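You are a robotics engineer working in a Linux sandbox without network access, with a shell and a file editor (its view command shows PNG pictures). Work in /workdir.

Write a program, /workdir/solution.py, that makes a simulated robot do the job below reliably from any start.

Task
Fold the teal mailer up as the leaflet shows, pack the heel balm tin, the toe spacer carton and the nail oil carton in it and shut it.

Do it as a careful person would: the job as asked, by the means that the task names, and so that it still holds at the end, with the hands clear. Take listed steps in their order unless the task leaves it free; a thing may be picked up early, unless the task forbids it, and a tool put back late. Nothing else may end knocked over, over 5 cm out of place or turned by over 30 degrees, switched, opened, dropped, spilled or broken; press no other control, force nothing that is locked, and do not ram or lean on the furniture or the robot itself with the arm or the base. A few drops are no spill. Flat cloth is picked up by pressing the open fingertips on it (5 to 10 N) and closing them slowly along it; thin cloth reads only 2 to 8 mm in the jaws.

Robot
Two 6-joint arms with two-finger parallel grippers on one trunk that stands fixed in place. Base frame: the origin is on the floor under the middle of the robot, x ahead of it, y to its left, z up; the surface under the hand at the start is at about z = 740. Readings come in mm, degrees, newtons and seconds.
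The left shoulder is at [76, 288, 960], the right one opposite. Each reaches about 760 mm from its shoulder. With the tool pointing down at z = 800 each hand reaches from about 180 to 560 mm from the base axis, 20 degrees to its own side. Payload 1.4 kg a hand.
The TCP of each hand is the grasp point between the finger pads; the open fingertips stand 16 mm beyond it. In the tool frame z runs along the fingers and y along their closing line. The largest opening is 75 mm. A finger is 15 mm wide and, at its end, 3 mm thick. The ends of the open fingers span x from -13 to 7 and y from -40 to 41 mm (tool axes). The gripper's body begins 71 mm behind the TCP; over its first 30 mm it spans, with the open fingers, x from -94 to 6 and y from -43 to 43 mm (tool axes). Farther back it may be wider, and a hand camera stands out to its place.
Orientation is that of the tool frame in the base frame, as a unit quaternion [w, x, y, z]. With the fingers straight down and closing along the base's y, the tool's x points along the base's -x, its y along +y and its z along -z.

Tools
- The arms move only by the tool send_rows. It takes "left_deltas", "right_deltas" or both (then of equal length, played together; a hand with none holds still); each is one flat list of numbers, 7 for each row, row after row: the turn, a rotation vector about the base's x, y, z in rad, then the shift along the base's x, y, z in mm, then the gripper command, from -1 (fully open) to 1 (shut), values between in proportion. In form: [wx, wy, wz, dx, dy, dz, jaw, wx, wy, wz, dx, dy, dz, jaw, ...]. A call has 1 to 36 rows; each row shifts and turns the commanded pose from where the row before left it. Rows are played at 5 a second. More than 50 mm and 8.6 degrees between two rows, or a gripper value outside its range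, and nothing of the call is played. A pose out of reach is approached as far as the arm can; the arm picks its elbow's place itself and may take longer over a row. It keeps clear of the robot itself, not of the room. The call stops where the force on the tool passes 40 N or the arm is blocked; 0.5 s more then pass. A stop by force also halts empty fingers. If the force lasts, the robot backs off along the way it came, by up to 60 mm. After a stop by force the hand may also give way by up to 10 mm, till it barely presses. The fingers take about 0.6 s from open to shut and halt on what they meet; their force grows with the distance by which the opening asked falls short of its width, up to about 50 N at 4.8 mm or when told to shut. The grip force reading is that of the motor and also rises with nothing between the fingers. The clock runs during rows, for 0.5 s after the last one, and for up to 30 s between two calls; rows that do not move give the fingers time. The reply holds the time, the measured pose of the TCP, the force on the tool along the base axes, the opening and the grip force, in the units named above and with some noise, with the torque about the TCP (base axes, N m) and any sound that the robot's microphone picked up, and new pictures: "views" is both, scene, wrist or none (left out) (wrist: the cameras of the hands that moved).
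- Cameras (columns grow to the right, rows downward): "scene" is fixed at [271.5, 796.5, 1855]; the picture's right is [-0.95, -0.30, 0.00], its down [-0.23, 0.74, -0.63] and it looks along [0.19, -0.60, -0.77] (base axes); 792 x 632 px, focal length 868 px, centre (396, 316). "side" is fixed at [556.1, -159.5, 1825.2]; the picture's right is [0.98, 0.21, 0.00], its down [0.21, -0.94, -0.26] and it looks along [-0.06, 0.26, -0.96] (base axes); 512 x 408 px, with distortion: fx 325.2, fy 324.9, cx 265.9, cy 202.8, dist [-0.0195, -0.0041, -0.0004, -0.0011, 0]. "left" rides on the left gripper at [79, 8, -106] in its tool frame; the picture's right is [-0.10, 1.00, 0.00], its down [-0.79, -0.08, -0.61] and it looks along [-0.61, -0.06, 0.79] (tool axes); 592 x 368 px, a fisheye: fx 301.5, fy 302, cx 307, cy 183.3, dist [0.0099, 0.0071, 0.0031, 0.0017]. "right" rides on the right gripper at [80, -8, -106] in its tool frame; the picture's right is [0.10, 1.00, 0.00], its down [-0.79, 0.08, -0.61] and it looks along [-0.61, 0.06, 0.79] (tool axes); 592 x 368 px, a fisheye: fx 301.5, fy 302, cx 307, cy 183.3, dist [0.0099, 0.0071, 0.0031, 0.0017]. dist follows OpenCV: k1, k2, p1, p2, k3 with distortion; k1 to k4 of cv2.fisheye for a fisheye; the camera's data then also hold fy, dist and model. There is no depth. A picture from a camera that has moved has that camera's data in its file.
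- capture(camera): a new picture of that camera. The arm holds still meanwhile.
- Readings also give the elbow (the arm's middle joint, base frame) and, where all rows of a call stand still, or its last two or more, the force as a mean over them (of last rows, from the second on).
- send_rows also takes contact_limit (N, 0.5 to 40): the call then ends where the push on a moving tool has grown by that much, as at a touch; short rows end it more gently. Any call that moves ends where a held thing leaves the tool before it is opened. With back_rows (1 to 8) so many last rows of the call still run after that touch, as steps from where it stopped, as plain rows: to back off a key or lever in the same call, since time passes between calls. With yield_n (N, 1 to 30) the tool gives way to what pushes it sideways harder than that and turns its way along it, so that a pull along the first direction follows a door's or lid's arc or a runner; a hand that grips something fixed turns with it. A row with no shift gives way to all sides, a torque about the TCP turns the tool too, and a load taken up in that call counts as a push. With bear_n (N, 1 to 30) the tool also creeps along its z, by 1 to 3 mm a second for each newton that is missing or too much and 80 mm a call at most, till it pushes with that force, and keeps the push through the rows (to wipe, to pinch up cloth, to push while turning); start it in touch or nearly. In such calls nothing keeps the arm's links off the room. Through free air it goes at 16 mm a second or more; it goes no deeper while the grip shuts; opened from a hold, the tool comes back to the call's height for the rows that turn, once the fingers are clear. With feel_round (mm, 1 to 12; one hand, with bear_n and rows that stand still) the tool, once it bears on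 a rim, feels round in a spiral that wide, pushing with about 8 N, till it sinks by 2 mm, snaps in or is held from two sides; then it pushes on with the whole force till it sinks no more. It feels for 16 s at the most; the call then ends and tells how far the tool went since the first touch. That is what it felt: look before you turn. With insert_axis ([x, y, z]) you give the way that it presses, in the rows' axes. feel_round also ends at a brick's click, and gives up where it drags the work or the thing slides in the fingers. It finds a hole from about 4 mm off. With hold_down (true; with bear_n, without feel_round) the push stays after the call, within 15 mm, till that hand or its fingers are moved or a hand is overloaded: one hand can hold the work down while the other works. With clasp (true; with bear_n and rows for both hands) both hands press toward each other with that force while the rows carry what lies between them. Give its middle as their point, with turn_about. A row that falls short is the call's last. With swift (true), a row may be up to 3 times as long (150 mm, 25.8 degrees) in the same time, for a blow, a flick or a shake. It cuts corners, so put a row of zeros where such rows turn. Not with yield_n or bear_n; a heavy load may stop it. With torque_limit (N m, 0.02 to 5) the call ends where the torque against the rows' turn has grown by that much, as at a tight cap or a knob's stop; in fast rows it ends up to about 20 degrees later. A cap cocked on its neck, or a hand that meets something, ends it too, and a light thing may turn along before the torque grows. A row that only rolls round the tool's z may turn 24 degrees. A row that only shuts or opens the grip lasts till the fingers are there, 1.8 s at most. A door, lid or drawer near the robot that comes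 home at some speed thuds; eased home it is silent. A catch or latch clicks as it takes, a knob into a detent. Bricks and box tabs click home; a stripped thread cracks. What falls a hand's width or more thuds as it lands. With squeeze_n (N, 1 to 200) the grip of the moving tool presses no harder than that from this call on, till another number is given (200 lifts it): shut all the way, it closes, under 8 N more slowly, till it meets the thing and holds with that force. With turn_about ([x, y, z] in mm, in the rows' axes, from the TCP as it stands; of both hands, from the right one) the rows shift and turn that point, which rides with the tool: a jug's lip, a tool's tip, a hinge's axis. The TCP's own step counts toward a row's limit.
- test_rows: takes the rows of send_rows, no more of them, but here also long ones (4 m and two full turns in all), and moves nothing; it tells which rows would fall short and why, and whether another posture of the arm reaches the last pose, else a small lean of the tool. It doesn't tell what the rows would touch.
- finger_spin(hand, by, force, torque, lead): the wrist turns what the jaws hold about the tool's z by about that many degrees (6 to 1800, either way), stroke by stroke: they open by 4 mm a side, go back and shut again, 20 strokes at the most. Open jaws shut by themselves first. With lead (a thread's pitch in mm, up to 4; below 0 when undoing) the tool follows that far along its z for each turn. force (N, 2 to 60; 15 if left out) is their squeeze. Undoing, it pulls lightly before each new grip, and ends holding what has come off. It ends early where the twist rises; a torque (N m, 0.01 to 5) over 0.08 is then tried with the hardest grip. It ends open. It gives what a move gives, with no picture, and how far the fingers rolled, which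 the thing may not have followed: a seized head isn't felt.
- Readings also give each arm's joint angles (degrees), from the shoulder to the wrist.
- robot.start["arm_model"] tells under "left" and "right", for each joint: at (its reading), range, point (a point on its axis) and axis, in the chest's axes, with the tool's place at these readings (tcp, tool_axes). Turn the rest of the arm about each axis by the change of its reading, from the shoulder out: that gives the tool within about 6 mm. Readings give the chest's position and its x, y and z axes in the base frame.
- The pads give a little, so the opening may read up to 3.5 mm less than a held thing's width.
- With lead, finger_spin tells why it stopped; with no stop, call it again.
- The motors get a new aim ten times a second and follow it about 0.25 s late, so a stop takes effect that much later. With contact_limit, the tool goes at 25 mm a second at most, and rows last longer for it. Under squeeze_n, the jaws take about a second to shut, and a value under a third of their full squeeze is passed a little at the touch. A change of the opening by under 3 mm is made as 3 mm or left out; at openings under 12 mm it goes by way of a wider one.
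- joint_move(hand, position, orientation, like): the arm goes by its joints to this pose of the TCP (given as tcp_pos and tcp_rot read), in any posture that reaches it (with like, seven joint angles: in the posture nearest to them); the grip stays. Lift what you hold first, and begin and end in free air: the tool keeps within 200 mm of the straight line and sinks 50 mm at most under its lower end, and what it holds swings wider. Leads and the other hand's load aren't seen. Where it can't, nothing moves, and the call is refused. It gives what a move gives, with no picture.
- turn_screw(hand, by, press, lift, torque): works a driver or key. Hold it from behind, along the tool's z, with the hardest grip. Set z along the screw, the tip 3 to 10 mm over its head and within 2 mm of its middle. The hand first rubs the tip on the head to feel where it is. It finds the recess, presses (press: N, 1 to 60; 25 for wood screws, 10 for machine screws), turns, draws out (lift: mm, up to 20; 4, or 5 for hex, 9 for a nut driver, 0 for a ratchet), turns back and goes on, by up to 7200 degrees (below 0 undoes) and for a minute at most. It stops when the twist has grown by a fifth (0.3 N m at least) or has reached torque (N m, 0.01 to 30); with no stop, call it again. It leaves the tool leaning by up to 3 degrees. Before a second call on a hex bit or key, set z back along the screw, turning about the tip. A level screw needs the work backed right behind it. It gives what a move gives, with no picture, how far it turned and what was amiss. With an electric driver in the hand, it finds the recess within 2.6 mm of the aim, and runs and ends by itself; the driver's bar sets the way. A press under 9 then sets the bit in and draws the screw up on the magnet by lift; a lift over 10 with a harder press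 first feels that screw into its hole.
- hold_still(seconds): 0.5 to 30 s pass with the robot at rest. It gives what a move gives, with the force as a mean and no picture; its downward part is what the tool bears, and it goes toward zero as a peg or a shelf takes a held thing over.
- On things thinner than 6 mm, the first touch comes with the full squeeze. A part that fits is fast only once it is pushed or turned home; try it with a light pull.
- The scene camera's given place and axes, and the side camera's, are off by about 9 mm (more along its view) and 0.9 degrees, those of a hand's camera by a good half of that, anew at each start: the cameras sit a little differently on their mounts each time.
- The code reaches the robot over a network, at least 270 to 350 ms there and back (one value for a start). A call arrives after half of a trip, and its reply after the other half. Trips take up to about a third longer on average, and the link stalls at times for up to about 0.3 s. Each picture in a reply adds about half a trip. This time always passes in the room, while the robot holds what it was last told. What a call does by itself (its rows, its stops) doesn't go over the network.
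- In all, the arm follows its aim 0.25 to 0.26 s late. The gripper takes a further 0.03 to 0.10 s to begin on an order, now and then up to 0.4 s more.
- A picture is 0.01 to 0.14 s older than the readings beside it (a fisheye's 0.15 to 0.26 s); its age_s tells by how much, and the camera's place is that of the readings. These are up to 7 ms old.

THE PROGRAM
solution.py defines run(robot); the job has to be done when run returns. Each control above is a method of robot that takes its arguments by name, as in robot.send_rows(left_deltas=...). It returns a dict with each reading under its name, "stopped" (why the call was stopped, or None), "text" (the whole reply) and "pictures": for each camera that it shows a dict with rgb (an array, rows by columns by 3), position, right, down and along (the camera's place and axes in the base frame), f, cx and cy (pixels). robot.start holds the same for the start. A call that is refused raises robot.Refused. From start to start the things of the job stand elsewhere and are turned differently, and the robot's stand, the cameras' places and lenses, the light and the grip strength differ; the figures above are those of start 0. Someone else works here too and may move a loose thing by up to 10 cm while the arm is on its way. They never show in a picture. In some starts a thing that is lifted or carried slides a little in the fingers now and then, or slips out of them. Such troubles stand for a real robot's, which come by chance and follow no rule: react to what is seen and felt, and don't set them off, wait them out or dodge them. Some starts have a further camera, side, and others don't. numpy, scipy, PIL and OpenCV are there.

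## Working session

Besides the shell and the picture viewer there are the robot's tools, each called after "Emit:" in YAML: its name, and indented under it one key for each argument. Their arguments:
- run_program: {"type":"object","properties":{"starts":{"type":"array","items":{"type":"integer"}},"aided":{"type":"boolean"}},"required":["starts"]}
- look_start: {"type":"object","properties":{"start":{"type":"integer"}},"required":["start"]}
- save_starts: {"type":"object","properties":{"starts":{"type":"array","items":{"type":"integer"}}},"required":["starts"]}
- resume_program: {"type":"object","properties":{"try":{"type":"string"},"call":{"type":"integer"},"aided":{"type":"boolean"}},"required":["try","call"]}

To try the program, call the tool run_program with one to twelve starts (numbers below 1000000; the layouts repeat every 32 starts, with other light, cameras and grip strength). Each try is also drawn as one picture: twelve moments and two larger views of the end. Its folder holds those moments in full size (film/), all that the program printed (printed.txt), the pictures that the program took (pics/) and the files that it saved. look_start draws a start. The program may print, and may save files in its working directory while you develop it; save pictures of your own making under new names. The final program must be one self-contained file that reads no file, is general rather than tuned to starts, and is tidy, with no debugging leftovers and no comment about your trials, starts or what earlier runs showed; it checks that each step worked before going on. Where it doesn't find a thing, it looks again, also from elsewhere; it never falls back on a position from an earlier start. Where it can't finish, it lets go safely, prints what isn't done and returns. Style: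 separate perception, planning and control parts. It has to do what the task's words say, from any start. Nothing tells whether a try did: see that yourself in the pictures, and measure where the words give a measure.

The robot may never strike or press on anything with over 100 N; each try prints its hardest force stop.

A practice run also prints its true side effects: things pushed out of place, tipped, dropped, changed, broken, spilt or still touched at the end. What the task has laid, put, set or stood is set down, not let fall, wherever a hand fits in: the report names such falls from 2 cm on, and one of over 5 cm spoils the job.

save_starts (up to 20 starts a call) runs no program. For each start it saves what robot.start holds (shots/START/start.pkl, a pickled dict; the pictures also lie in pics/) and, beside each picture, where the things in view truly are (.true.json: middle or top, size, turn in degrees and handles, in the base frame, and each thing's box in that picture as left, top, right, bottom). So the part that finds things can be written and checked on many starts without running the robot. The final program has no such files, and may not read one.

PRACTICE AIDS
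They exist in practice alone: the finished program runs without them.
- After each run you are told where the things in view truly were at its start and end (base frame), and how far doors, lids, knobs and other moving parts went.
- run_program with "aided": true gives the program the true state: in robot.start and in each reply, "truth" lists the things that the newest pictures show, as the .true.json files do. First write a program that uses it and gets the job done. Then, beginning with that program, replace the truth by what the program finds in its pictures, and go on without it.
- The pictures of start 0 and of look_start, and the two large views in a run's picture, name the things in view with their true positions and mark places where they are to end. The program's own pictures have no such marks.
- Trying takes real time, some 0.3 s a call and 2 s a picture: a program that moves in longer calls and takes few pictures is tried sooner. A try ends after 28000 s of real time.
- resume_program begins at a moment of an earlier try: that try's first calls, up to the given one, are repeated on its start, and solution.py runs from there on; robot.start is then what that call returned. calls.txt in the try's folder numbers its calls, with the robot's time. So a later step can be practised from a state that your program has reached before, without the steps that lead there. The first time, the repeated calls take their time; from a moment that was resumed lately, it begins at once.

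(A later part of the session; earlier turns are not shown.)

Emit:
run_program:
  starts: [0,3,4,5,7,8]
  aided: true

```text
start 0: the program ran to its end; ended at 551 s after 221 calls; force stops 0; side effects: parcel front is still touched; picture: runs/042_start0/film.png
truly, at the start (base frame, mm): teal mailer middle [357.0, 34.0, 741.0], turned -76.0 degrees; heel balm tin middle [579.0, -226.0, 756.0], turned 132.0 degrees; teal mailer inside top [360.0, 35.0, 743.0], turned -76.0 degrees; toe spacer carton middle [524.0, -285.0, 756.0], turned 137.0 degrees; nail oil carton middle [473.0, -340.0, 757.0], turned 142.0 degrees; teal mailer front wall middle [266.0, 12.0, 741.0], turned to 0.0 degrees (shut 90.0, open 0.0); teal mailer left outer wall middle [325.0, 165.0, 741.0], turned to 0.0 degrees (shut 90.0, open 0.0); teal mailer left front ear middle [237.0, 136.0, 741.0], turned to -0.0 degrees (shut 90.0, open 0.0); teal mailer back wall middle [447.0, 56.0, 741.0], turned to -0.0 degrees (shut 90.0, open 0.0); teal mailer left wall top middle [316.0, 199.0, 741.0], turned to 0.0 degrees (shut 90.0, open 0.0); teal mailer left back ear middle [415.0, 180.0, 741.0], turned to 0.0 degrees (shut 90.0, open 0.0); teal mailer left inner wall middle [308.0, 232.0, 741.0], turned to 0.0 degrees (shut 90.0, open 0.0); teal mailer right outer wall middle [389.0, -97.0, 741.0], turned to 0.0 degrees (shut 90.0, open 0.0); teal mailer right front ear middle [298.0, -111.0, 741.0], turned to -0.0 degrees (shut 90.0, open 0.0); teal mailer right inner wall middle [405.0, -164.0, 741.0], turned to 0.0 degrees (shut 90.0, open 0.0); teal mailer right back ear middle [476.0, -68.0, 741.0], turned to 0.0 degrees (shut 90.0, open 0.0)
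truly, at the end (base frame, mm): teal mailer middle [388.0, 78.0, 742.0], turned -89.0 degrees; heel balm tin middle [579.0, -226.0, 756.0], turned 132.0 degrees; teal mailer inside top [392.0, 78.0, 743.0], turned -89.0 degrees; toe spacer carton middle [524.0, -285.0, 756.0], turned 137.0 degrees; nail oil carton middle [473.0, -340.0, 757.0], turned 142.0 degrees; teal mailer left front ear middle [350.0, 179.0, 773.0], turned to 86.5 degrees (shut 90.0, open 0.0); teal mailer front wall middle [324.0, 77.0, 773.0], turned to 86.1 degrees (shut 90.0, open 0.0); teal mailer left outer wall middle [386.0, 213.0, 742.0], turned to 0.5 degrees (shut 90.0, open 0.0); teal mailer left wall top middle [385.0, 247.0, 742.0], turned to 0.0 degrees (shut 90.0, open 0.0); teal mailer left back ear middle [450.0, 183.0, 782.0], turned to 81.1 degrees (shut 90.0, open 0.0); teal mailer left inner wall middle [385.0, 282.0, 742.0], turned to -0.0 degrees (shut 90.0, open 0.0); teal mailer back wall middle [472.0, 79.0, 764.0], turned to 45.0 degrees (shut 90.0, open 0.0); teal mailer right front ear middle [353.0, -24.0, 773.0], turned to 86.9 degrees (shut 90.0, open 0.0); teal mailer right back ear middle [453.0, -22.0, 782.0], turned to 88.2 degrees (shut 90.0, open 0.0); teal mailer right outer wall middle [390.0, -57.0, 742.0], turned to 0.4 degrees (shut 90.0, open 0.0); teal mailer left lid wing middle [536.0, 195.0, 829.0], turned to 1.1 degrees (shut 90.0, open 0.0)
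truly, parts that move: teal mailer front wall turns from 90 (shut) to 0 (open) degrees: 0 at the start, 0 to 144.2 on the way, 86.1 at the end; teal mailer left outer wall turns from 90 (shut) to 0 (open) degrees: 0 at the start, 0 to 1.3 on the way, 0.5 at the end; teal mailer left front ear turns from 90 (shut) to 0 (open) degrees: -0 at the start, -13.3 to 165.2 on the way, 86.5 at the end; teal mailer back wall turns from 90 (shut) to 0 (open) degrees: -0 at the start, -0 to 103.8 on the way, 45 at the end; teal mailer left wall top turns from 90 (shut) to 0 (open) degrees: 0 at the start, -0.1 to 0.1 on the way, 0 at the end; teal mailer left back ear turns from 90 (shut) to 0 (open) degrees: 0 at the start, 0 to 155.8 on the way, 81.1 at the end; teal mailer left inner wall turns from 90 (shut) to 0 (open) degrees: 0 at the start, -0.1 to 0 on the way, -0 at the end; teal mailer right outer wall turns from 90 (shut) to 0 (open) degrees: 0 at the start, 0 to 2.1 on the way, 0.4 at the end
stopped
wall 07:37:02 07:58:24 calls 221 time 549.4 real 1282

start 3: the program ran to its end; ended at 758 s after 338 calls; force stops 0; side effects: none; picture: runs/042_start3/film.png
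truly, at the start (base frame, mm): teal mailer middle [405.0, 256.0, 741.0], turned -127.0 degrees; heel balm tin middle [262.0, -85.0, 756.0], turned -100.0 degrees; teal mailer inside top [408.0, 254.0, 743.0], turned -127.0 degrees; toe spacer carton middle [342.0, -93.0, 756.0], turned -95.0 degrees; nail oil carton middle [417.0, -100.0, 757.0], turned -90.0 degrees; order board middle [339.0, -92.0, 744.0], turned -95.0 degrees; teal mailer front wall middle [331.0, 311.0, 741.0], turned to 0.0 degrees (shut 90.0, open 0.0); teal mailer right front ear middle [256.0, 208.0, 741.0], turned to -0.0 degrees (shut 90.0, open 0.0); teal mailer right outer wall middle [325.0, 148.0, 741.0], turned to 0.0 degrees (shut 90.0, open 0.0); teal mailer right inner wall middle [284.0, 92.0, 741.0], turned to 0.0 degrees (shut 90.0, open 0.0); teal mailer right wall top middle [304.0, 120.0, 741.0], turned to 0.0 degrees (shut 90.0, open 0.0); teal mailer right back ear middle [403.0, 99.0, 741.0], turned to 0.0 degrees (shut 90.0, open 0.0); teal mailer right lid wing middle [485.0, 53.0, 741.0], turned to 0.0 degrees (shut 90.0, open 0.0); teal mailer left front ear middle [407.0, 413.0, 741.0], turned to -0.0 degrees (shut 90.0, open 0.0); teal mailer back wall middle [480.0, 201.0, 741.0], turned to -0.0 degrees (shut 90.0, open 0.0); teal mailer left outer wall middle [486.0, 364.0, 741.0], turned to 0.0 degrees (shut 90.0, open 0.0)
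truly, at the end (base frame, mm): teal mailer middle [393.0, 119.0, 741.0], turned -97.0 degrees; heel balm tin middle [262.0, -86.0, 756.0], turned -101.0 degrees; teal mailer inside top [397.0, 118.0, 743.0], turned -97.0 degrees; toe spacer carton middle [342.0, -94.0, 756.0], turned -95.0 degrees; nail oil carton middle [417.0, -101.0, 757.0], turned -90.0 degrees; teal mailer left lid wing middle [487.0, 224.0, 864.0], turned to 1.1 degrees (shut 90.0, open 0.0); teal mailer left front ear middle [364.0, 225.0, 777.0], turned to 86.0 degrees (shut 90.0, open 0.0); teal mailer left inner wall middle [418.0, 321.0, 742.0], turned to 0.1 degrees (shut 90.0, open 0.0); teal mailer left wall top middle [414.0, 287.0, 742.0], turned to 0.5 degrees (shut 90.0, open 0.0); teal mailer tuck flap middle [489.0, 107.0, 949.0], turned to -1.1 degrees (shut 90.0, open 0.0); teal mailer left back ear middle [445.0, 218.0, 776.0], turned to 79.8 degrees (shut 90.0, open 0.0); teal mailer left outer wall middle [410.0, 253.0, 742.0], turned to 0.3 degrees (shut 90.0, open 0.0); teal mailer lid middle [474.0, 109.0, 863.0], turned to -0.4 degrees (shut 90.0, open 0.0); teal mailer front wall middle [325.0, 127.0, 772.0], turned to 76.8 degrees (shut 90.0, open 0.0); teal mailer back wall middle [459.0, 111.0, 773.0], turned to 81.0 degrees (shut 90.0, open 0.0); order board middle [339.0, -94.0, 744.0], turned -95.0 degrees
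truly, parts that move: teal mailer front wall turns from 90 (shut) to 0 (open) degrees: 0 at the start, 0 to 144.7 on the way, 76.8 at the end; teal mailer right front ear turns from 90 (shut) to 0 (open) degrees: -0 at the start, -14.2 to 169.6 on the way, 89 at the end; teal mailer right outer wall turns from 90 (shut) to 0 (open) degrees: 0 at the start, 0 to 90.3 on the way, 19.9 at the end; teal mailer right inner wall turns from 90 (shut) to 0 (open) degrees: 0 at the start, 0 to 107.2 on the way, 62.5 at the end; teal mailer right wall top turns from 90 (shut) to 0 (open) degrees: 0 at the start, 0 to 70.9 on the way, 39.4 at the end; teal mailer right back ear turns from 90 (shut) to 0 (open) degrees: 0 at the start, -12.5 to 159.9 on the way, 66.9 at the end; teal mailer right lid wing turns from 90 (shut) to 0 (open) degrees: 0 at the start, 0 to 0.3 on the way, 0.3 at the end; teal mailer left front ear turns from 90 (shut) to 0 (open) degrees: -0 at the start, -14.1 to 165.2 on the way, 86 at the end
lock the right side wall: the tabs do not click home
lock the right side wall: the tabs do not click home
stopped
wall 07:36:59 08:06:10 calls 338 time 756.8 real 1751

start 4: the program ran to its end; ended at 741 s after 330 calls; force stops 0; side effects: none; picture: runs/042_start4/film.png
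truly, at the start (base frame, mm): teal mailer middle [448.0, 195.0, 741.0], turned -105.0 degrees; heel balm tin middle [447.0, -228.0, 756.0], turned -54.0 degrees; teal mailer inside top [452.0, 194.0, 743.0], turned -105.0 degrees; toe spacer carton middle [507.0, -174.0, 756.0], turned -49.0 degrees; nail oil carton middle [564.0, -125.0, 757.0], turned -44.0 degrees; teal mailer front wall middle [359.0, 220.0, 741.0], turned to 0.0 degrees (shut 90.0, open 0.0); teal mailer right front ear middle [326.0, 96.0, 741.0], turned to -0.0 degrees (shut 90.0, open 0.0); teal mailer right outer wall middle [413.0, 65.0, 741.0], turned to 0.0 degrees (shut 90.0, open 0.0); teal mailer right wall top middle [403.0, 31.0, 741.0], turned to 0.0 degrees (shut 90.0, open 0.0); teal mailer left front ear middle [393.0, 342.0, 741.0], turned to -0.0 degrees (shut 90.0, open 0.0); teal mailer right inner wall middle [394.0, -2.0, 741.0], turned to 0.0 degrees (shut 90.0, open 0.0); teal mailer right back ear middle [503.0, 48.0, 741.0], turned to 0.0 degrees (shut 90.0, open 0.0); teal mailer back wall middle [538.0, 170.0, 741.0], turned to -0.0 degrees (shut 90.0, open 0.0); teal mailer left outer wall middle [484.0, 325.0, 741.0], turned to 0.0 degrees (shut 90.0, open 0.0); teal mailer left wall top middle [493.0, 359.0, 741.0], turned to 0.0 degrees (shut 90.0, open 0.0); teal mailer left back ear middle [570.0, 294.0, 741.0], turned to 0.0 degrees (shut 90.0, open 0.0)
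truly, at the end (base frame, mm): teal mailer middle [402.0, 92.0, 741.0], turned -99.0 degrees; heel balm tin middle [447.0, -228.0, 756.0], turned -54.0 degrees; teal mailer inside top [406.0, 91.0, 743.0], turned -99.0 degrees; toe spacer carton middle [507.0, -174.0, 756.0], turned -49.0 degrees; nail oil carton middle [564.0, -125.0, 757.0], turned -44.0 degrees; teal mailer left lid wing middle [494.0, 195.0, 865.0], turned to 1.0 degrees (shut 90.0, open 0.0); teal mailer left front ear middle [377.0, 197.0, 777.0], turned to 89.7 degrees (shut 90.0, open 0.0); teal mailer left inner wall middle [434.0, 294.0, 742.0], turned to -0.0 degrees (shut 90.0, open 0.0); teal mailer left wall top middle [429.0, 260.0, 742.0], turned to 0.0 degrees (shut 90.0, open 0.0); teal mailer tuck flap middle [487.0, 79.0, 951.0], turned to -1.1 degrees (shut 90.0, open 0.0); teal mailer left back ear middle [455.0, 188.0, 774.0], turned to 83.7 degrees (shut 90.0, open 0.0); teal mailer left outer wall middle [423.0, 225.0, 742.0], turned to 0.0 degrees (shut 90.0, open 0.0); teal mailer lid middle [476.0, 80.0, 864.0], turned to -1.2 degrees (shut 90.0, open 0.0); teal mailer front wall middle [335.0, 103.0, 772.0], turned to 77.0 degrees (shut 90.0, open 0.0); teal mailer back wall middle [466.0, 82.0, 773.0], turned to 84.4 degrees (shut 90.0, open 0.0); order board middle [505.0, -176.0, 744.0], turned -49.0 degrees
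truly, parts that move: teal mailer front wall turns from 90 (shut) to 0 (open) degrees: 0 at the start, 0 to 145 on the way, 77 at the end; teal mailer right front ear turns from 90 (shut) to 0 (open) degrees: -0 at the start, -14.7 to 167 on the way, 87.5 at the end; teal mailer right outer wall turns from 90 (shut) to 0 (open) degrees: 0 at the start, 0 to 90.3 on the way, 48.9 at the end; teal mailer right wall top turns from 90 (shut) to 0 (open) degrees: 0 at the start, 0 to 71 on the way, 44.4 at the end; teal mailer left front ear turns from 90 (shut) to 0 (open) degrees: -0 at the start, -14.7 to 171.7 on the way, 89.7 at the end; teal mailer right inner wall turns from 90 (shut) to 0 (open) degrees: 0 at the start, 0 to 111.5 on the way, 73.7 at the end; teal mailer right back ear turns from 90 (shut) to 0 (open) degrees: 0 at the start, -28.3 to 156.2 on the way, 82 at the end; teal mailer back wall turns from 90 (shut) to 0 (open) degrees: -0 at the start, -0.2 to 149.5 on the way, 84.4 at the end
lock the right side wall: the tabs do not click home
lock the right side wall: the tabs do not click home
stopped
wall 07:36:38 08:05:25 calls 330 time 739.2 real 1728

start 5: the program ran to its end; ended at 581 s after 244 calls; force stops 0; side effects: none; picture: runs/042_start5/film.png
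truly, at the start (base frame, mm): teal mailer middle [393.0, 211.0, 741.0], turned -78.0 degrees; heel balm tin middle [478.0, -283.0, 756.0], turned 33.0 degrees; teal mailer inside top [397.0, 212.0, 743.0], turned -78.0 degrees; toe spacer carton middle [428.0, -219.0, 756.0], turned 38.0 degrees; nail oil carton middle [382.0, -160.0, 757.0], turned 43.0 degrees; teal mailer right front ear middle [331.0, 67.0, 741.0], turned to -0.0 degrees (shut 90.0, open 0.0); teal mailer front wall middle [302.0, 191.0, 741.0], turned to 0.0 degrees (shut 90.0, open 0.0); teal mailer right outer wall middle [422.0, 80.0, 741.0], turned to 0.0 degrees (shut 90.0, open 0.0); teal mailer right wall top middle [429.0, 45.0, 741.0], turned to 0.0 degrees (shut 90.0, open 0.0); teal mailer right inner wall middle [437.0, 12.0, 741.0], turned to 0.0 degrees (shut 90.0, open 0.0); order board middle [430.0, -221.0, 744.0], turned 38.0 degrees; teal mailer right back ear middle [510.0, 107.0, 741.0], turned to 0.0 degrees (shut 90.0, open 0.0); teal mailer left front ear middle [276.0, 316.0, 741.0], turned to -0.0 degrees (shut 90.0, open 0.0); teal mailer back wall middle [484.0, 231.0, 741.0], turned to -0.0 degrees (shut 90.0, open 0.0); teal mailer left outer wall middle [363.0, 343.0, 741.0], turned to 0.0 degrees (shut 90.0, open 0.0); teal mailer left wall top middle [356.0, 377.0, 741.0], turned to 0.0 degrees (shut 90.0, open 0.0)
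truly, at the end (base frame, mm): teal mailer middle [378.0, 75.0, 741.0], turned -89.0 degrees; heel balm tin middle [478.0, -283.0, 756.0], turned 33.0 degrees; teal mailer inside top [382.0, 75.0, 743.0], turned -89.0 degrees; toe spacer carton middle [428.0, -219.0, 756.0], turned 38.0 degrees; nail oil carton middle [382.0, -160.0, 757.0], turned 43.0 degrees; teal mailer left lid wing middle [468.0, 192.0, 862.0], turned to 1.1 degrees (shut 90.0, open 0.0); teal mailer left inner wall middle [375.0, 279.0, 742.0], turned to -0.0 degrees (shut 90.0, open 0.0); teal mailer left front ear middle [333.0, 176.0, 778.0], turned to 85.5 degrees (shut 90.0, open 0.0); teal mailer left wall top middle [375.0, 244.0, 742.0], turned to 0.0 degrees (shut 90.0, open 0.0); teal mailer left back ear middle [419.0, 179.0, 777.0], turned to 82.7 degrees (shut 90.0, open 0.0); teal mailer left outer wall middle [376.0, 210.0, 742.0], turned to 0.0 degrees (shut 90.0, open 0.0); order board middle [430.0, -221.0, 744.0], turned 38.0 degrees; teal mailer tuck flap middle [493.0, 77.0, 945.0], turned to 0.2 degrees (shut 90.0, open 0.0); teal mailer lid middle [470.0, 76.0, 861.0], turned to -1.0 degrees (shut 90.0, open 0.0); teal mailer right wall top middle [381.0, -69.0, 794.0], turned to 41.0 degrees (shut 90.0, open 0.0); teal mailer front wall middle [308.0, 73.0, 772.0], turned to 73.8 degrees (shut 90.0, open 0.0)
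truly, parts that move: teal mailer right front ear turns from 90 (shut) to 0 (open) degrees: -0 at the start, -13.8 to 167.5 on the way, 86.4 at the end; teal mailer front wall turns from 90 (shut) to 0 (open) degrees: 0 at the start, 0 to 144.5 on the way, 73.8 at the end; teal mailer right outer wall turns from 90 (shut) to 0 (open) degrees: 0 at the start, 0 to 90.3 on the way, 50.6 at the end; teal mailer right wall top turns from 90 (shut) to 0 (open) degrees: 0 at the start, 0 to 71.5 on the way, 41 at the end; teal mailer right inner wall turns from 90 (shut) to 0 (open) degrees: 0 at the start, 0 to 112 on the way, 66.1 at the end; teal mailer right back ear turns from 90 (shut) to 0 (open) degrees: 0 at the start, -16.2 to 158.6 on the way, 82.8 at the end; teal mailer left front ear turns from 90 (shut) to 0 (open) degrees: -0 at the start, -13.8 to 164.5 on the way, 85.5 at the end; teal mailer back wall turns from 90 (shut) to 0 (open) degrees: -0 at the start, -0 to 150.8 on the way, 76.1 at the end
fold up the back wall: the mailer has moved
lock the right side wall: the tabs do not click home
stopped
wall 07:36:38 08:00:04 calls 244 time 579.2 real 1406

start 7: the program ran to its end; ended at 624 s after 284 calls; force stops 0; side effects: none; picture: runs/042_start7/film.png
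truly, at the start (base frame, mm): teal mailer middle [374.0, 121.0, 741.0], turned -104.0 degrees; heel balm tin middle [421.0, -224.0, 756.0], turned -153.0 degrees; teal mailer inside top [378.0, 120.0, 743.0], turned -104.0 degrees; toe spacer carton middle [464.0, -293.0, 756.0], turned -148.0 degrees; nail oil carton middle [504.0, -356.0, 757.0], turned -143.0 degrees; teal mailer right front ear middle [255.0, 19.0, 741.0], turned to -0.0 degrees (shut 90.0, open 0.0); teal mailer front wall middle [284.0, 143.0, 741.0], turned to 0.0 degrees (shut 90.0, open 0.0); teal mailer right outer wall middle [342.0, -10.0, 741.0], turned to 0.0 degrees (shut 90.0, open 0.0); teal mailer right wall top middle [334.0, -44.0, 741.0], turned to 0.0 degrees (shut 90.0, open 0.0); teal mailer right inner wall middle [326.0, -77.0, 741.0], turned to 0.0 degrees (shut 90.0, open 0.0); teal mailer right back ear middle [433.0, -24.0, 741.0], turned to 0.0 degrees (shut 90.0, open 0.0); teal mailer back wall middle [465.0, 99.0, 741.0], turned to -0.0 degrees (shut 90.0, open 0.0); teal mailer left front ear middle [315.0, 267.0, 741.0], turned to -0.0 degrees (shut 90.0, open 0.0); teal mailer left outer wall middle [406.0, 252.0, 741.0], turned to 0.0 degrees (shut 90.0, open 0.0); teal mailer left wall top middle [414.0, 286.0, 741.0], turned to 0.0 degrees (shut 90.0, open 0.0); teal mailer right lid wing middle [527.0, -35.0, 741.0], turned to 0.0 degrees (shut 90.0, open 0.0)
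truly, at the end (base frame, mm): teal mailer middle [333.0, -90.0, 745.0], turned -76.0 degrees; heel balm tin middle [421.0, -229.0, 756.0], turned -151.0 degrees; teal mailer inside top [337.0, -89.0, 747.0], turned -76.0 degrees; toe spacer carton middle [464.0, -293.0, 756.0], turned -148.0 degrees; nail oil carton middle [504.0, -356.0, 757.0], turned -143.0 degrees; teal mailer right inner wall middle [369.0, -237.0, 821.0], turned to 33.3 degrees (shut 90.0, open 0.0); teal mailer right wall top middle [370.0, -242.0, 788.0], turned to 32.3 degrees (shut 90.0, open 0.0); teal mailer right lid wing middle [446.0, -177.0, 870.0], turned to -1.3 degrees (shut 90.0, open 0.0); teal mailer right front ear middle [316.0, -196.0, 784.0], turned to 88.9 degrees (shut 90.0, open 0.0); teal mailer right outer wall middle [364.0, -215.0, 767.0], turned to 33.1 degrees (shut 90.0, open 0.0); teal mailer right back ear middle [398.0, -180.0, 784.0], turned to 81.7 degrees (shut 90.0, open 0.0); order board middle [463.0, -290.0, 744.0], turned -148.0 degrees; teal mailer tuck flap middle [437.0, -57.0, 950.0], turned to 0.4 degrees (shut 90.0, open 0.0); teal mailer lid middle [418.0, -65.0, 865.0], turned to -0.6 degrees (shut 90.0, open 0.0); teal mailer front wall middle [266.0, -105.0, 775.0], turned to 76.7 degrees (shut 90.0, open 0.0); teal mailer left lid wing middle [391.0, 47.0, 862.0], turned to 1.1 degrees (shut 90.0, open 0.0)
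truly, parts that move: teal mailer right front ear turns from 90 (shut) to 0 (open) degrees: -0 at the start, -14.2 to 171 on the way, 88.9 at the end; teal mailer front wall turns from 90 (shut) to 0 (open) degrees: 0 at the start, 0 to 144.8 on the way, 76.7 at the end; teal mailer right outer wall turns from 90 (shut) to 0 (open) degrees: 0 at the start, 0 to 90.3 on the way, 33.1 at the end; teal mailer right wall top turns from 90 (shut) to 0 (open) degrees: 0 at the start, 0 to 71.8 on the way, 32.3 at the end; teal mailer right inner wall turns from 90 (shut) to 0 (open) degrees: 0 at the start, 0 to 112.6 on the way, 33.3 at the end; teal mailer right back ear turns from 90 (shut) to 0 (open) degrees: 0 at the start, -10.5 to 157.5 on the way, 81.7 at the end; teal mailer back wall turns from 90 (shut) to 0 (open) degrees: -0 at the start, -0 to 148.3 on the way, 79.1 at the end; teal mailer left front ear turns from 90 (shut) to 0 (open) degrees: -0 at the start, -14.2 to 165.5 on the way, 86.3 at the end
lock the right side wall: the tabs do not click home
lock the right side wall: the tabs do not click home
stopped
wall 07:36:37 08:02:38 calls 284 time 622.3 real 1560

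start 8: the program ran to its end; ended at 684 s after 296 calls; force stops 0; side effects: none; picture: runs/042_start8/film.png
truly, at the start (base frame, mm): teal mailer middle [355.0, 279.0, 741.0], turned -89.0 degrees; heel balm tin middle [345.0, -125.0, 756.0], turned -76.0 degrees; teal mailer inside top [359.0, 279.0, 743.0], turned -89.0 degrees; toe spacer carton middle [421.0, -98.0, 756.0], turned -70.0 degrees; nail oil carton middle [492.0, -73.0, 757.0], turned -65.0 degrees; teal mailer front wall middle [262.0, 278.0, 741.0], turned to 0.0 degrees (shut 90.0, open 0.0); teal mailer back wall middle [448.0, 280.0, 741.0], turned to -0.0 degrees (shut 90.0, open 0.0); teal mailer left outer wall middle [353.0, 414.0, 741.0], turned to 0.0 degrees (shut 90.0, open 0.0); teal mailer left front ear middle [262.0, 405.0, 741.0], turned to 0.0 degrees (shut 90.0, open 0.0); teal mailer right outer wall middle [356.0, 144.0, 741.0], turned to 0.0 degrees (shut 90.0, open 0.0); teal mailer right front ear middle [264.0, 150.0, 741.0], turned to 0.0 degrees (shut 90.0, open 0.0); teal mailer left wall top middle [353.0, 448.0, 741.0], turned to 0.0 degrees (shut 90.0, open 0.0); teal mailer left back ear middle [445.0, 407.0, 741.0], turned to 0.0 degrees (shut 90.0, open 0.0); teal mailer right wall top middle [356.0, 109.0, 741.0], turned to 0.0 degrees (shut 90.0, open 0.0); teal mailer right back ear middle [448.0, 152.0, 741.0], turned to 0.0 degrees (shut 90.0, open 0.0); teal mailer left inner wall middle [352.0, 483.0, 741.0], turned to 0.0 degrees (shut 90.0, open 0.0)
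truly, at the end (base frame, mm): teal mailer middle [381.0, 120.0, 741.0], turned -91.0 degrees; heel balm tin middle [345.0, -125.0, 756.0], turned -76.0 degrees; teal mailer inside top [385.0, 120.0, 743.0], turned -91.0 degrees; toe spacer carton middle [421.0, -98.0, 756.0], turned -70.0 degrees; nail oil carton middle [492.0, -73.0, 757.0], turned -65.0 degrees; teal mailer left lid wing middle [459.0, 234.0, 865.0], turned to 1.0 degrees (shut 90.0, open 0.0); teal mailer left front ear middle [340.0, 221.0, 777.0], turned to 89.4 degrees (shut 90.0, open 0.0); teal mailer left inner wall middle [383.0, 324.0, 743.0], turned to 0.4 degrees (shut 90.0, open 0.0); teal mailer left wall top middle [383.0, 290.0, 742.0], turned to 0.5 degrees (shut 90.0, open 0.0); teal mailer tuck flap middle [469.0, 119.0, 951.0], turned to -0.7 degrees (shut 90.0, open 0.0); teal mailer left back ear middle [420.0, 224.0, 775.0], turned to 80.4 degrees (shut 90.0, open 0.0); teal mailer left outer wall middle [382.0, 255.0, 742.0], turned to 0.3 degrees (shut 90.0, open 0.0); teal mailer lid middle [457.0, 119.0, 864.0], turned to -0.4 degrees (shut 90.0, open 0.0); teal mailer front wall middle [312.0, 121.0, 772.0], turned to 77.0 degrees (shut 90.0, open 0.0); teal mailer back wall middle [446.0, 119.0, 773.0], turned to 83.1 degrees (shut 90.0, open 0.0); order board middle [419.0, -99.0, 744.0], turned -70.0 degrees
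truly, parts that move: teal mailer front wall turns from 90 (shut) to 0 (open) degrees: 0 at the start, 0 to 145.1 on the way, 77 at the end; teal mailer back wall turns from 90 (shut) to 0 (open) degrees: -0 at the start, -0.2 to 149.9 on the way, 83.1 at the end; teal mailer left outer wall turns from 90 (shut) to 0 (open) degrees: 0 at the start, -0.3 to 10.9 on the way, 0.3 at the end; teal mailer left front ear turns from 90 (shut) to 0 (open) degrees: 0 at the start, -14.8 to 171.9 on the way, 89.4 at the end; teal mailer right outer wall turns from 90 (shut) to 0 (open) degrees: 0 at the start, 0 to 90.2 on the way, 75.8 at the end; teal mailer right front ear turns from 90 (shut) to 0 (open) degrees: 0 at the start, -14.7 to 162.3 on the way, 86.9 at the end; teal mailer left wall top turns from 90 (shut) to 0 (open) degrees: 0 at the start, 0 to 1.3 on the way, 0.5 at the end; teal mailer left back ear turns from 90 (shut) to 0 (open) degrees: 0 at the start, -29.6 to 154.4 on the way, 80.4 at the end
lock the right side wall: the tabs do not click home
stopped
wall 07:36:37 08:03:23 calls 296 time 682.7 real 1606
```

```bash
cd /workdir && grep -A200 'lock the right side wall @' runs/042_start4/trace.txt | grep -v 'stops so far' | head -62 | cut -c1-130; for s in 3 5 7 8; do echo; grep -A200 'lock the right side wall @' runs/042_start$s/trace.txt | grep -E 'peek|look| = ' | head -22 | sed -E 's/.*err \[[^]]*\]//; s/ = ([a-z_]*).*/\1/' | tr '\n' '|' | tr -s ' |'; done
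```

```text
# lock the right side wall @205 t=491 real=990
 = stand_back_wall Rbox=-3@3/8 lean_u=10 lean_v=65 camera=186 side=-1 push=4 
      ~206 travel r at [109 -124 58] short [0 3 3] w 0.0
   [208] look r 0.92 [403 102 -2] err [-8 17 2]  
      ~209 move r at [60 -88 48] short [-0 -1 4] w 0.0
      ~210 move r at [109 -124 58] short [-6 3 -2] w 0.0
      ~211 travel r at [-73 -480 271] short [1 6 -3] w 0.0
   [214] look lr 0.96 [403 102 -2] err [-7 18 2] ba=85(+0) 
# lock the right side wall @214 t=510 real=1049
 = stand_back_wall Rbox=7@3/8 lean_u=12 lean_v=63 camera=169 side=-1 push=4 
      ~215 travel r at [92 -123 65] short [1 -6 4] w 0.0
   [217] look r 0.94 [403 102 -2] err [-7 17 2]  
      ~218 move r at [60 -88 48] short [3 -3 4] w 0.0
      ~219 move r at [92 -123 65] short [-2 2 -2] w 0.0
      ~220 travel r at [-71 -480 271] short [2 -0 3] w 0.0
   [223] look lr 0.96 [402 101 -3] err [-7 18 3]  
# lock the right side wall @223 t=528 real=1105
      ~224 move l at [-61 63 29] short [0 -0 -3] w 2.1
 = raise_side_wall Lbox=5@1/21 lean=30 along=-9 side=-1 
      ~225 travel r at [-9 -262 47] short [-0 -2 1] w 0.0
   [227] look r 0.93 [401 101 -3] err [-7 17 3] fr=92(+0) 
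      ~228 move l at [-62 69 35] short [0 1 -2] w 2.1
      ~229 move r at [-9 -212 12] short [-2 0 -0] w 0.0
      ~230 move r at [-9 -201 56] short [-2 -2 -2] w 0.0
      ~231 move l at [-62 63 28] short [0 1 -3] w 2.1
      ~232 move r at [-9 -226 82] short [-2 3 -1] w 0.0
      ~233 travel r at [-65 -480 271] short [-0 -1 -3] w 0.0
   [236] look lr 0.95 [402 102 -3] err [-7 17 3]  
# lock the right side wall @236 t=558 real=1197
 = stand_back_wall Lbox=-1@4/8 lean_u=13 lean_v=61 camera=185 side=-1 push=6 
      ~237 travel r at [95 -123 66] short [-1 -4 -4] w 0.0
   [239] look r 0.92 [402 101 -3] err [-7 17 3] RO=39(+1) 
      ~240 move r at [60 -88 48] short [3 -0 6] w 0.0
      ~241 move r at [95 -123 66] short [-1 3 0] w 0.0
      ~242 travel r at [-66 -480 271] short [2 2 -3] w 0.0
   [245] look lr 0.91 [400 100 -4] err [-7 17 3]  
# lock the right side wall @245 t=578 real=1256
      ~246 move l at [-61 63 29] short [1 2 -3] w 2.1
 = roll_side_wall Rbox=10@16/21 lean=48 along=24 first_lean=29 side=-1 
      ~247 travel r at [-1 -232 70] short [7 2 5] w 0.0
   [249] look r 0.88 [400 100 -4] err [-6 17 3]  
      ~250 move r at [10 -100 113] short [1 -3 -4] w 0.0
   [251] peek [400 100 -4] err [-6 17 3] RBE=89(-11) RO=88(+0) RT=4(+1) RI=4(+2) 
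      ~252 move r at [24 -50 66] short [-2 2 0] w 63.7
   [253] peek [400 100 -4] err [-6 17 3] RBE=90(-12) RT=65(-18) RI=29(+18) 
      ~254 move r at [24 -75 24] short [-6 -7 -9] w 31.1
   [255] peek [400 100 -4] err [-7 17 2] RBE=90(-12) RT=67(+11) RI=80(-2) 
      ~256 move r at [-41 -94 66] short [-4 -5 -8] w 23.1
   [257] peek [400 100 -4] err [-7 17 2] RBE=90(-11) RT=67(+10) RI=97(-20) 
      ~258 move r at [-41 -100 66] short [-5 -3 -7] w 8.8
   [259] peek [400 100 -4] err [-7 17 2] RBE=90(-11) RT=69(+21) RI=111(-21) 
      ~260 move r at [-41 -100 66] short [-4 -2 -9] w 8.8
   [261] peek [400 100 -4] err [-7 17 2] RBE=90(-11) RT=68(+22) RI=112(-22) 
      ~262 move r at [-41 -100 66] short [-3 -0 -9] w 8.8
   [263] peek [400 100 -4] err [-7 17 2] RBE=90(-11) RT=68(+22) RI=112(-22) 
      ~264 move r at [-41 -100 66] short [-1 2 -7] w 8.8
   [265] peek [400 100 -4] err [-7 17 2] RBE=90(-11) RT=69(+21) RI=111(-21) 
      ~266 move r at [-41 -100 66] short [-5 -4 -8] w 13.6
   [267] peek [400 100 -4] err [-7 17 2] RBE=90(-11) RT=68(+22) RI=107(-17) 
      ~268 move r at [-41 -100 66] short [-4 -3 -10] w 14.0
   [269] peek [400 100 -4] err [-7 17 2] RBE=90(-11) RT=71(+19) RI=104(-14) 
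      ~270 move r at [-41 -100 66] short [-5 -5 -8] w 13.6

stand_back_wall| | ba=85(+0) RFE=89(-6) |raise_side_wall| fr=92(-1) | |slide| ba=75(-0) RFE=89(-9) |stand_back_wall| RO=36(-1) | ba=85(+0) RFE=89(-10) |roll_side_wall| RFE=89(-11) TILT 1| RFE=90(-11) RBE=90(-11) RO=90(-2) RT=4(+0) RI=4(+1) TILT 1| RFE=90(-12) RBE=90(-11) RT=66(-18) RI=28(+20) | RFE=90(-11) RBE=90(-11) RT=69(+8) RI=81(-4) | RFE=90(-11) RBE=90(-11) RT=71(+7) RI=95(-18) | RFE=90(-11) RBE=90(-11) RT=71(+19) RI=104(-14) | RFE=90(-11) RBE=90(-11) RT=70(+20) RI=105(-15) | RFE=90(-11) RBE=90(-11) RT=70(+20) RI=106(-16) | RFE=90(-11) RBE=90(-11) RT=70(+20) RI=106(-16) | RFE=90(-11) RBE=90(-11) RT=68(+22) RI=107(-17) |
slide| |stand_back_wall| | ba=86(-1) |stand_back_wall| | |raise_side_wall| fr=92(-1) | |roll_side_wall| RBE=83(-7) RO=39(+0) | RBE=90(-14) RO=90(-2) RT=4(+1) | RBE=90(-14) RT=65(-17) RI=36(+12) | RBE=90(-14) RT=66(+11) RI=88(-10) | RBE=90(-14) RT=68(+9) RI=99(-21) | RBE=90(-14) RT=68(+22) RI=112(-22) | RBE=90(-14) RT=68(+22) RI=112(-22) | RBE=90(-14) RT=68(+22) RI=112(-22) | RBE=90(-14) RT=68(+22) RI=112(-22) | RBE=90(-14) RT=68(+22) RI=106(-16) |
stand_back_wall| | ba=84(+0) |stand_back_wall| | |raise_side_wall| fr=92(-1) | |stand_back_wall| RO=39(+2) | |roll_side_wall| | RBE=90(-11) RO=90(-2) RT=4(+1) RI=4(+1) | RBE=90(-11) RT=62(-15) RI=32(+15) | RBE=90(-12) RT=64(+13) RI=85(-8) | RBE=90(-11) RT=65(+12) RI=99(-21) | RBE=90(-11) RT=67(+23) RI=113(-23) | RBE=90(-11) RT=68(+22) RI=112(-22) | RBE=90(-11) RT=69(+21) RI=111(-21) | RBE=90(-11) RT=70(+20) RI=110(-20) |
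stand_back_wall| | ba=85(+0) |stand_back_wall| | |raise_side_wall| fr=92(-2) | |slide| ba=80(-0) |stand_back_wall| RO=38(+1) | ba=85(+0) |roll_side_wall| | RFE=90(-5) RBE=90(-10) RO=90(-2) RT=4(+0) RI=4(+1) | RBE=90(-10) RT=64(-17) RI=31(+16) | RBE=90(-10) RT=66(+11) RI=86(-8) | RBE=90(-10) RT=68(+10) RI=97(-19) | RBE=90(-10) RT=69(+21) RI=111(-21) | RBE=90(-10) RT=69(+21) RI=111(-21) |
```

```bash
cd /workdir && for s in 0 3 4 5 7 8; do echo "S$s: $(grep -vE '^      ~|peek' runs/042_start$s/trace.txt | grep -oE ' = [a-z_]* |(ba|fr)=[0-9-]*|REFUSED' | sed 's/ = //' | tr '\n' ' ' | tr -s ' ' | sed 's/fold_//g; s/_wall//g' | cut -c1-520)"; done; cut -c1-200 runs/028_start0/printed.txt | grep -E 'ba=' | head -5; grep -E 'true' runs/029_start0/printed.txt | cut -c1-120 | head -12
```

```text
S0: pry_up carry fr=20 set_front fr=49 fr=76 pin_for_lid lift_lid ba=18 raise_back ba=45 set_back carry REFUSED carry ba=45 carry ba=39 hold front_ear fr=85 back_ear ba=34 hold fr=76 front_ear fr=86 back_ear stand_back ba=45 stand_back stand_back stand_back stand_back stand_back 
S3: pry_up fr=5 pry_up fr=24 carry REFUSED carry REFUSED carry fr=47 carry set_front pin_for_lid fr=76 lift_lid ba=17 raise_back ba=44 set_back carry ba=38 carry set_back ba=84 carry ba=81 hold front_ear fr=86 back_ear ba=68 hold fr=76 front_ear fr=86 back_ear ba=63 stand_back ba=85 raise_side fr=92 slide ba=75 stand_back ba=85 roll_side fr=77 hold roll_side fr=91 fr=77 
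S4: pry_up pry_up pry_up fr=19 carry set_front fr=45 pin_for_lid fr=76 lift_lid ba=17 raise_back ba=44 set_back ba=49 carry ba=41 set_back ba=84 carry fr=72 ba=77 hold front_ear fr=86 back_ear ba=68 hold fr=77 front_ear fr=85 back_ear ba=62 stand_back ba=85 stand_back raise_side fr=92 stand_back roll_side fr=77 hold roll_side fr=92 fr=77 ba=84 
S5: pry_up fr=17 carry set_front fr=44 pin_for_lid fr=79 pin_for_lid lift_lid ba=17 raise_back ba=44 set_back ba=85 carry fr=74 ba=73 hold front_ear fr=85 back_ear hold fr=77 front_ear fr=86 back_ear ba=62 slide stand_back ba=86 stand_back raise_side fr=92 roll_side fr=77 carry fr=74 
S7: pry_up fr=19 carry set_front fr=46 pin_for_lid fr=76 lift_lid ba=5 lift_lid ba=18 raise_back ba=44 set_back ba=83 carry fr=73 hold ba=69 front_ear fr=85 back_ear ba=65 hold fr=77 front_ear fr=86 back_ear ba=61 stand_back ba=84 stand_back raise_side fr=92 stand_back roll_side fr=77 hold fr=77 roll_side fr=91 fr=77 
S8: pry_up REFUSED drag_blank pry_up pry_up REFUSED drag_blank pry_up fr=22 carry set_front fr=46 fr=77 pin_for_lid lift_lid ba=17 raise_back ba=45 set_back carry ba=38 set_back ba=84 carry fr=70 ba=72 hold front_ear fr=86 back_ear hold fr=77 front_ear fr=86 back_ear ba=61 stand_back ba=85 stand_back raise_side fr=92 slide ba=80 stand_back ba=85 roll_side fr=77 
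   [115] look: place [383.9 122.7  95.5] was [384.  123.2  96. ] fr=73 ba=91 LFE=-7 LBE=-26 RFE=-7 tilt 0
   [123] look: place [373.4  74.3   1.3] was [370.  70.   0.] fr=76 ba=80 LFE=-7 LBE=-26 RFE=-7 tilt 0
   [128] look: place [376.8  74.4   1.6] was [373.4  74.3   1.3] fr=85 ba=80 LFE=-7 LBE=-26 RFE=-7 tilt 0
   [131] look: place [376.8  74.2   1.7] was [376.8  74.4   1.6] fr=85 ba=80 LFE=-7 LBE=-26 RFE=-7 tilt 0
     [133] true [378.8  75.    2.8] fr=85 ba=80 LFE=-7 LBE=-26 RFE=166 RBE=-26 tilt 0
     [141] true [378.6  75.    2.6] fr=85 ba=80 LFE=-7 RFE=89 RBE=-26 tilt 0 | plan ba=80 RBE=-26
     [144] true [378.6  75.    2.6] fr=85 ba=80 LFE=-7 RFE=89 RBE=-16 tilt 0 | plan ba=80 RBE=-26
     [147] true [378.6  75.    2.6] fr=85 ba=84 LFE=-7 RFE=89 RBE=13 tilt 0 | plan ba=90 RBE=-3
     [150] true [378.6  75.    2.6] fr=85 ba=88 LFE=-7 RFE=89 RBE=32 tilt 0 | plan ba=89 RBE=21
     [153] true [378.6  75.    2.6] fr=85 ba=91 LFE=-7 RFE=89 RBE=53 tilt 0 | plan ba=87 RBE=44
     [156] true [378.6  75.    2.6] fr=85 ba=91 LFE=-7 RFE=89 RBE=74 tilt 0 | plan ba=83 RBE=67
     [159] true [378.6  75.    2.6] fr=85 ba=89 LFE=-7 RFE=89 RBE=94 tilt 0 | plan ba=80 RBE=90
     [162] true [378.6  75.    2.6] fr=85 ba=85 LFE=-7 RFE=89 RBE=116 tilt 0 | plan ba=76 RBE=114
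     [165] true [378.6  75.    2.6] fr=85 ba=78 LFE=-7 RFE=89 RBE=135 tilt 0 | plan ba=72 RBE=137
     [168] true [378.6  75.    2.6] fr=85 ba=78 LFE=-7 RFE=89 RBE=165 tilt 0 | plan ba=70 RBE=160
     [171] true [378.6  75.    2.6] fr=85 ba=78 LFE=-7 RFE=89 RBE=132 tilt 0 | plan ba=75 RBE=135
     [174] true [378.6  75.    2.6] fr=85 ba=78 LFE=-7 RFE=89 RBE=109 tilt 0 | plan ba=79 RBE=110
```

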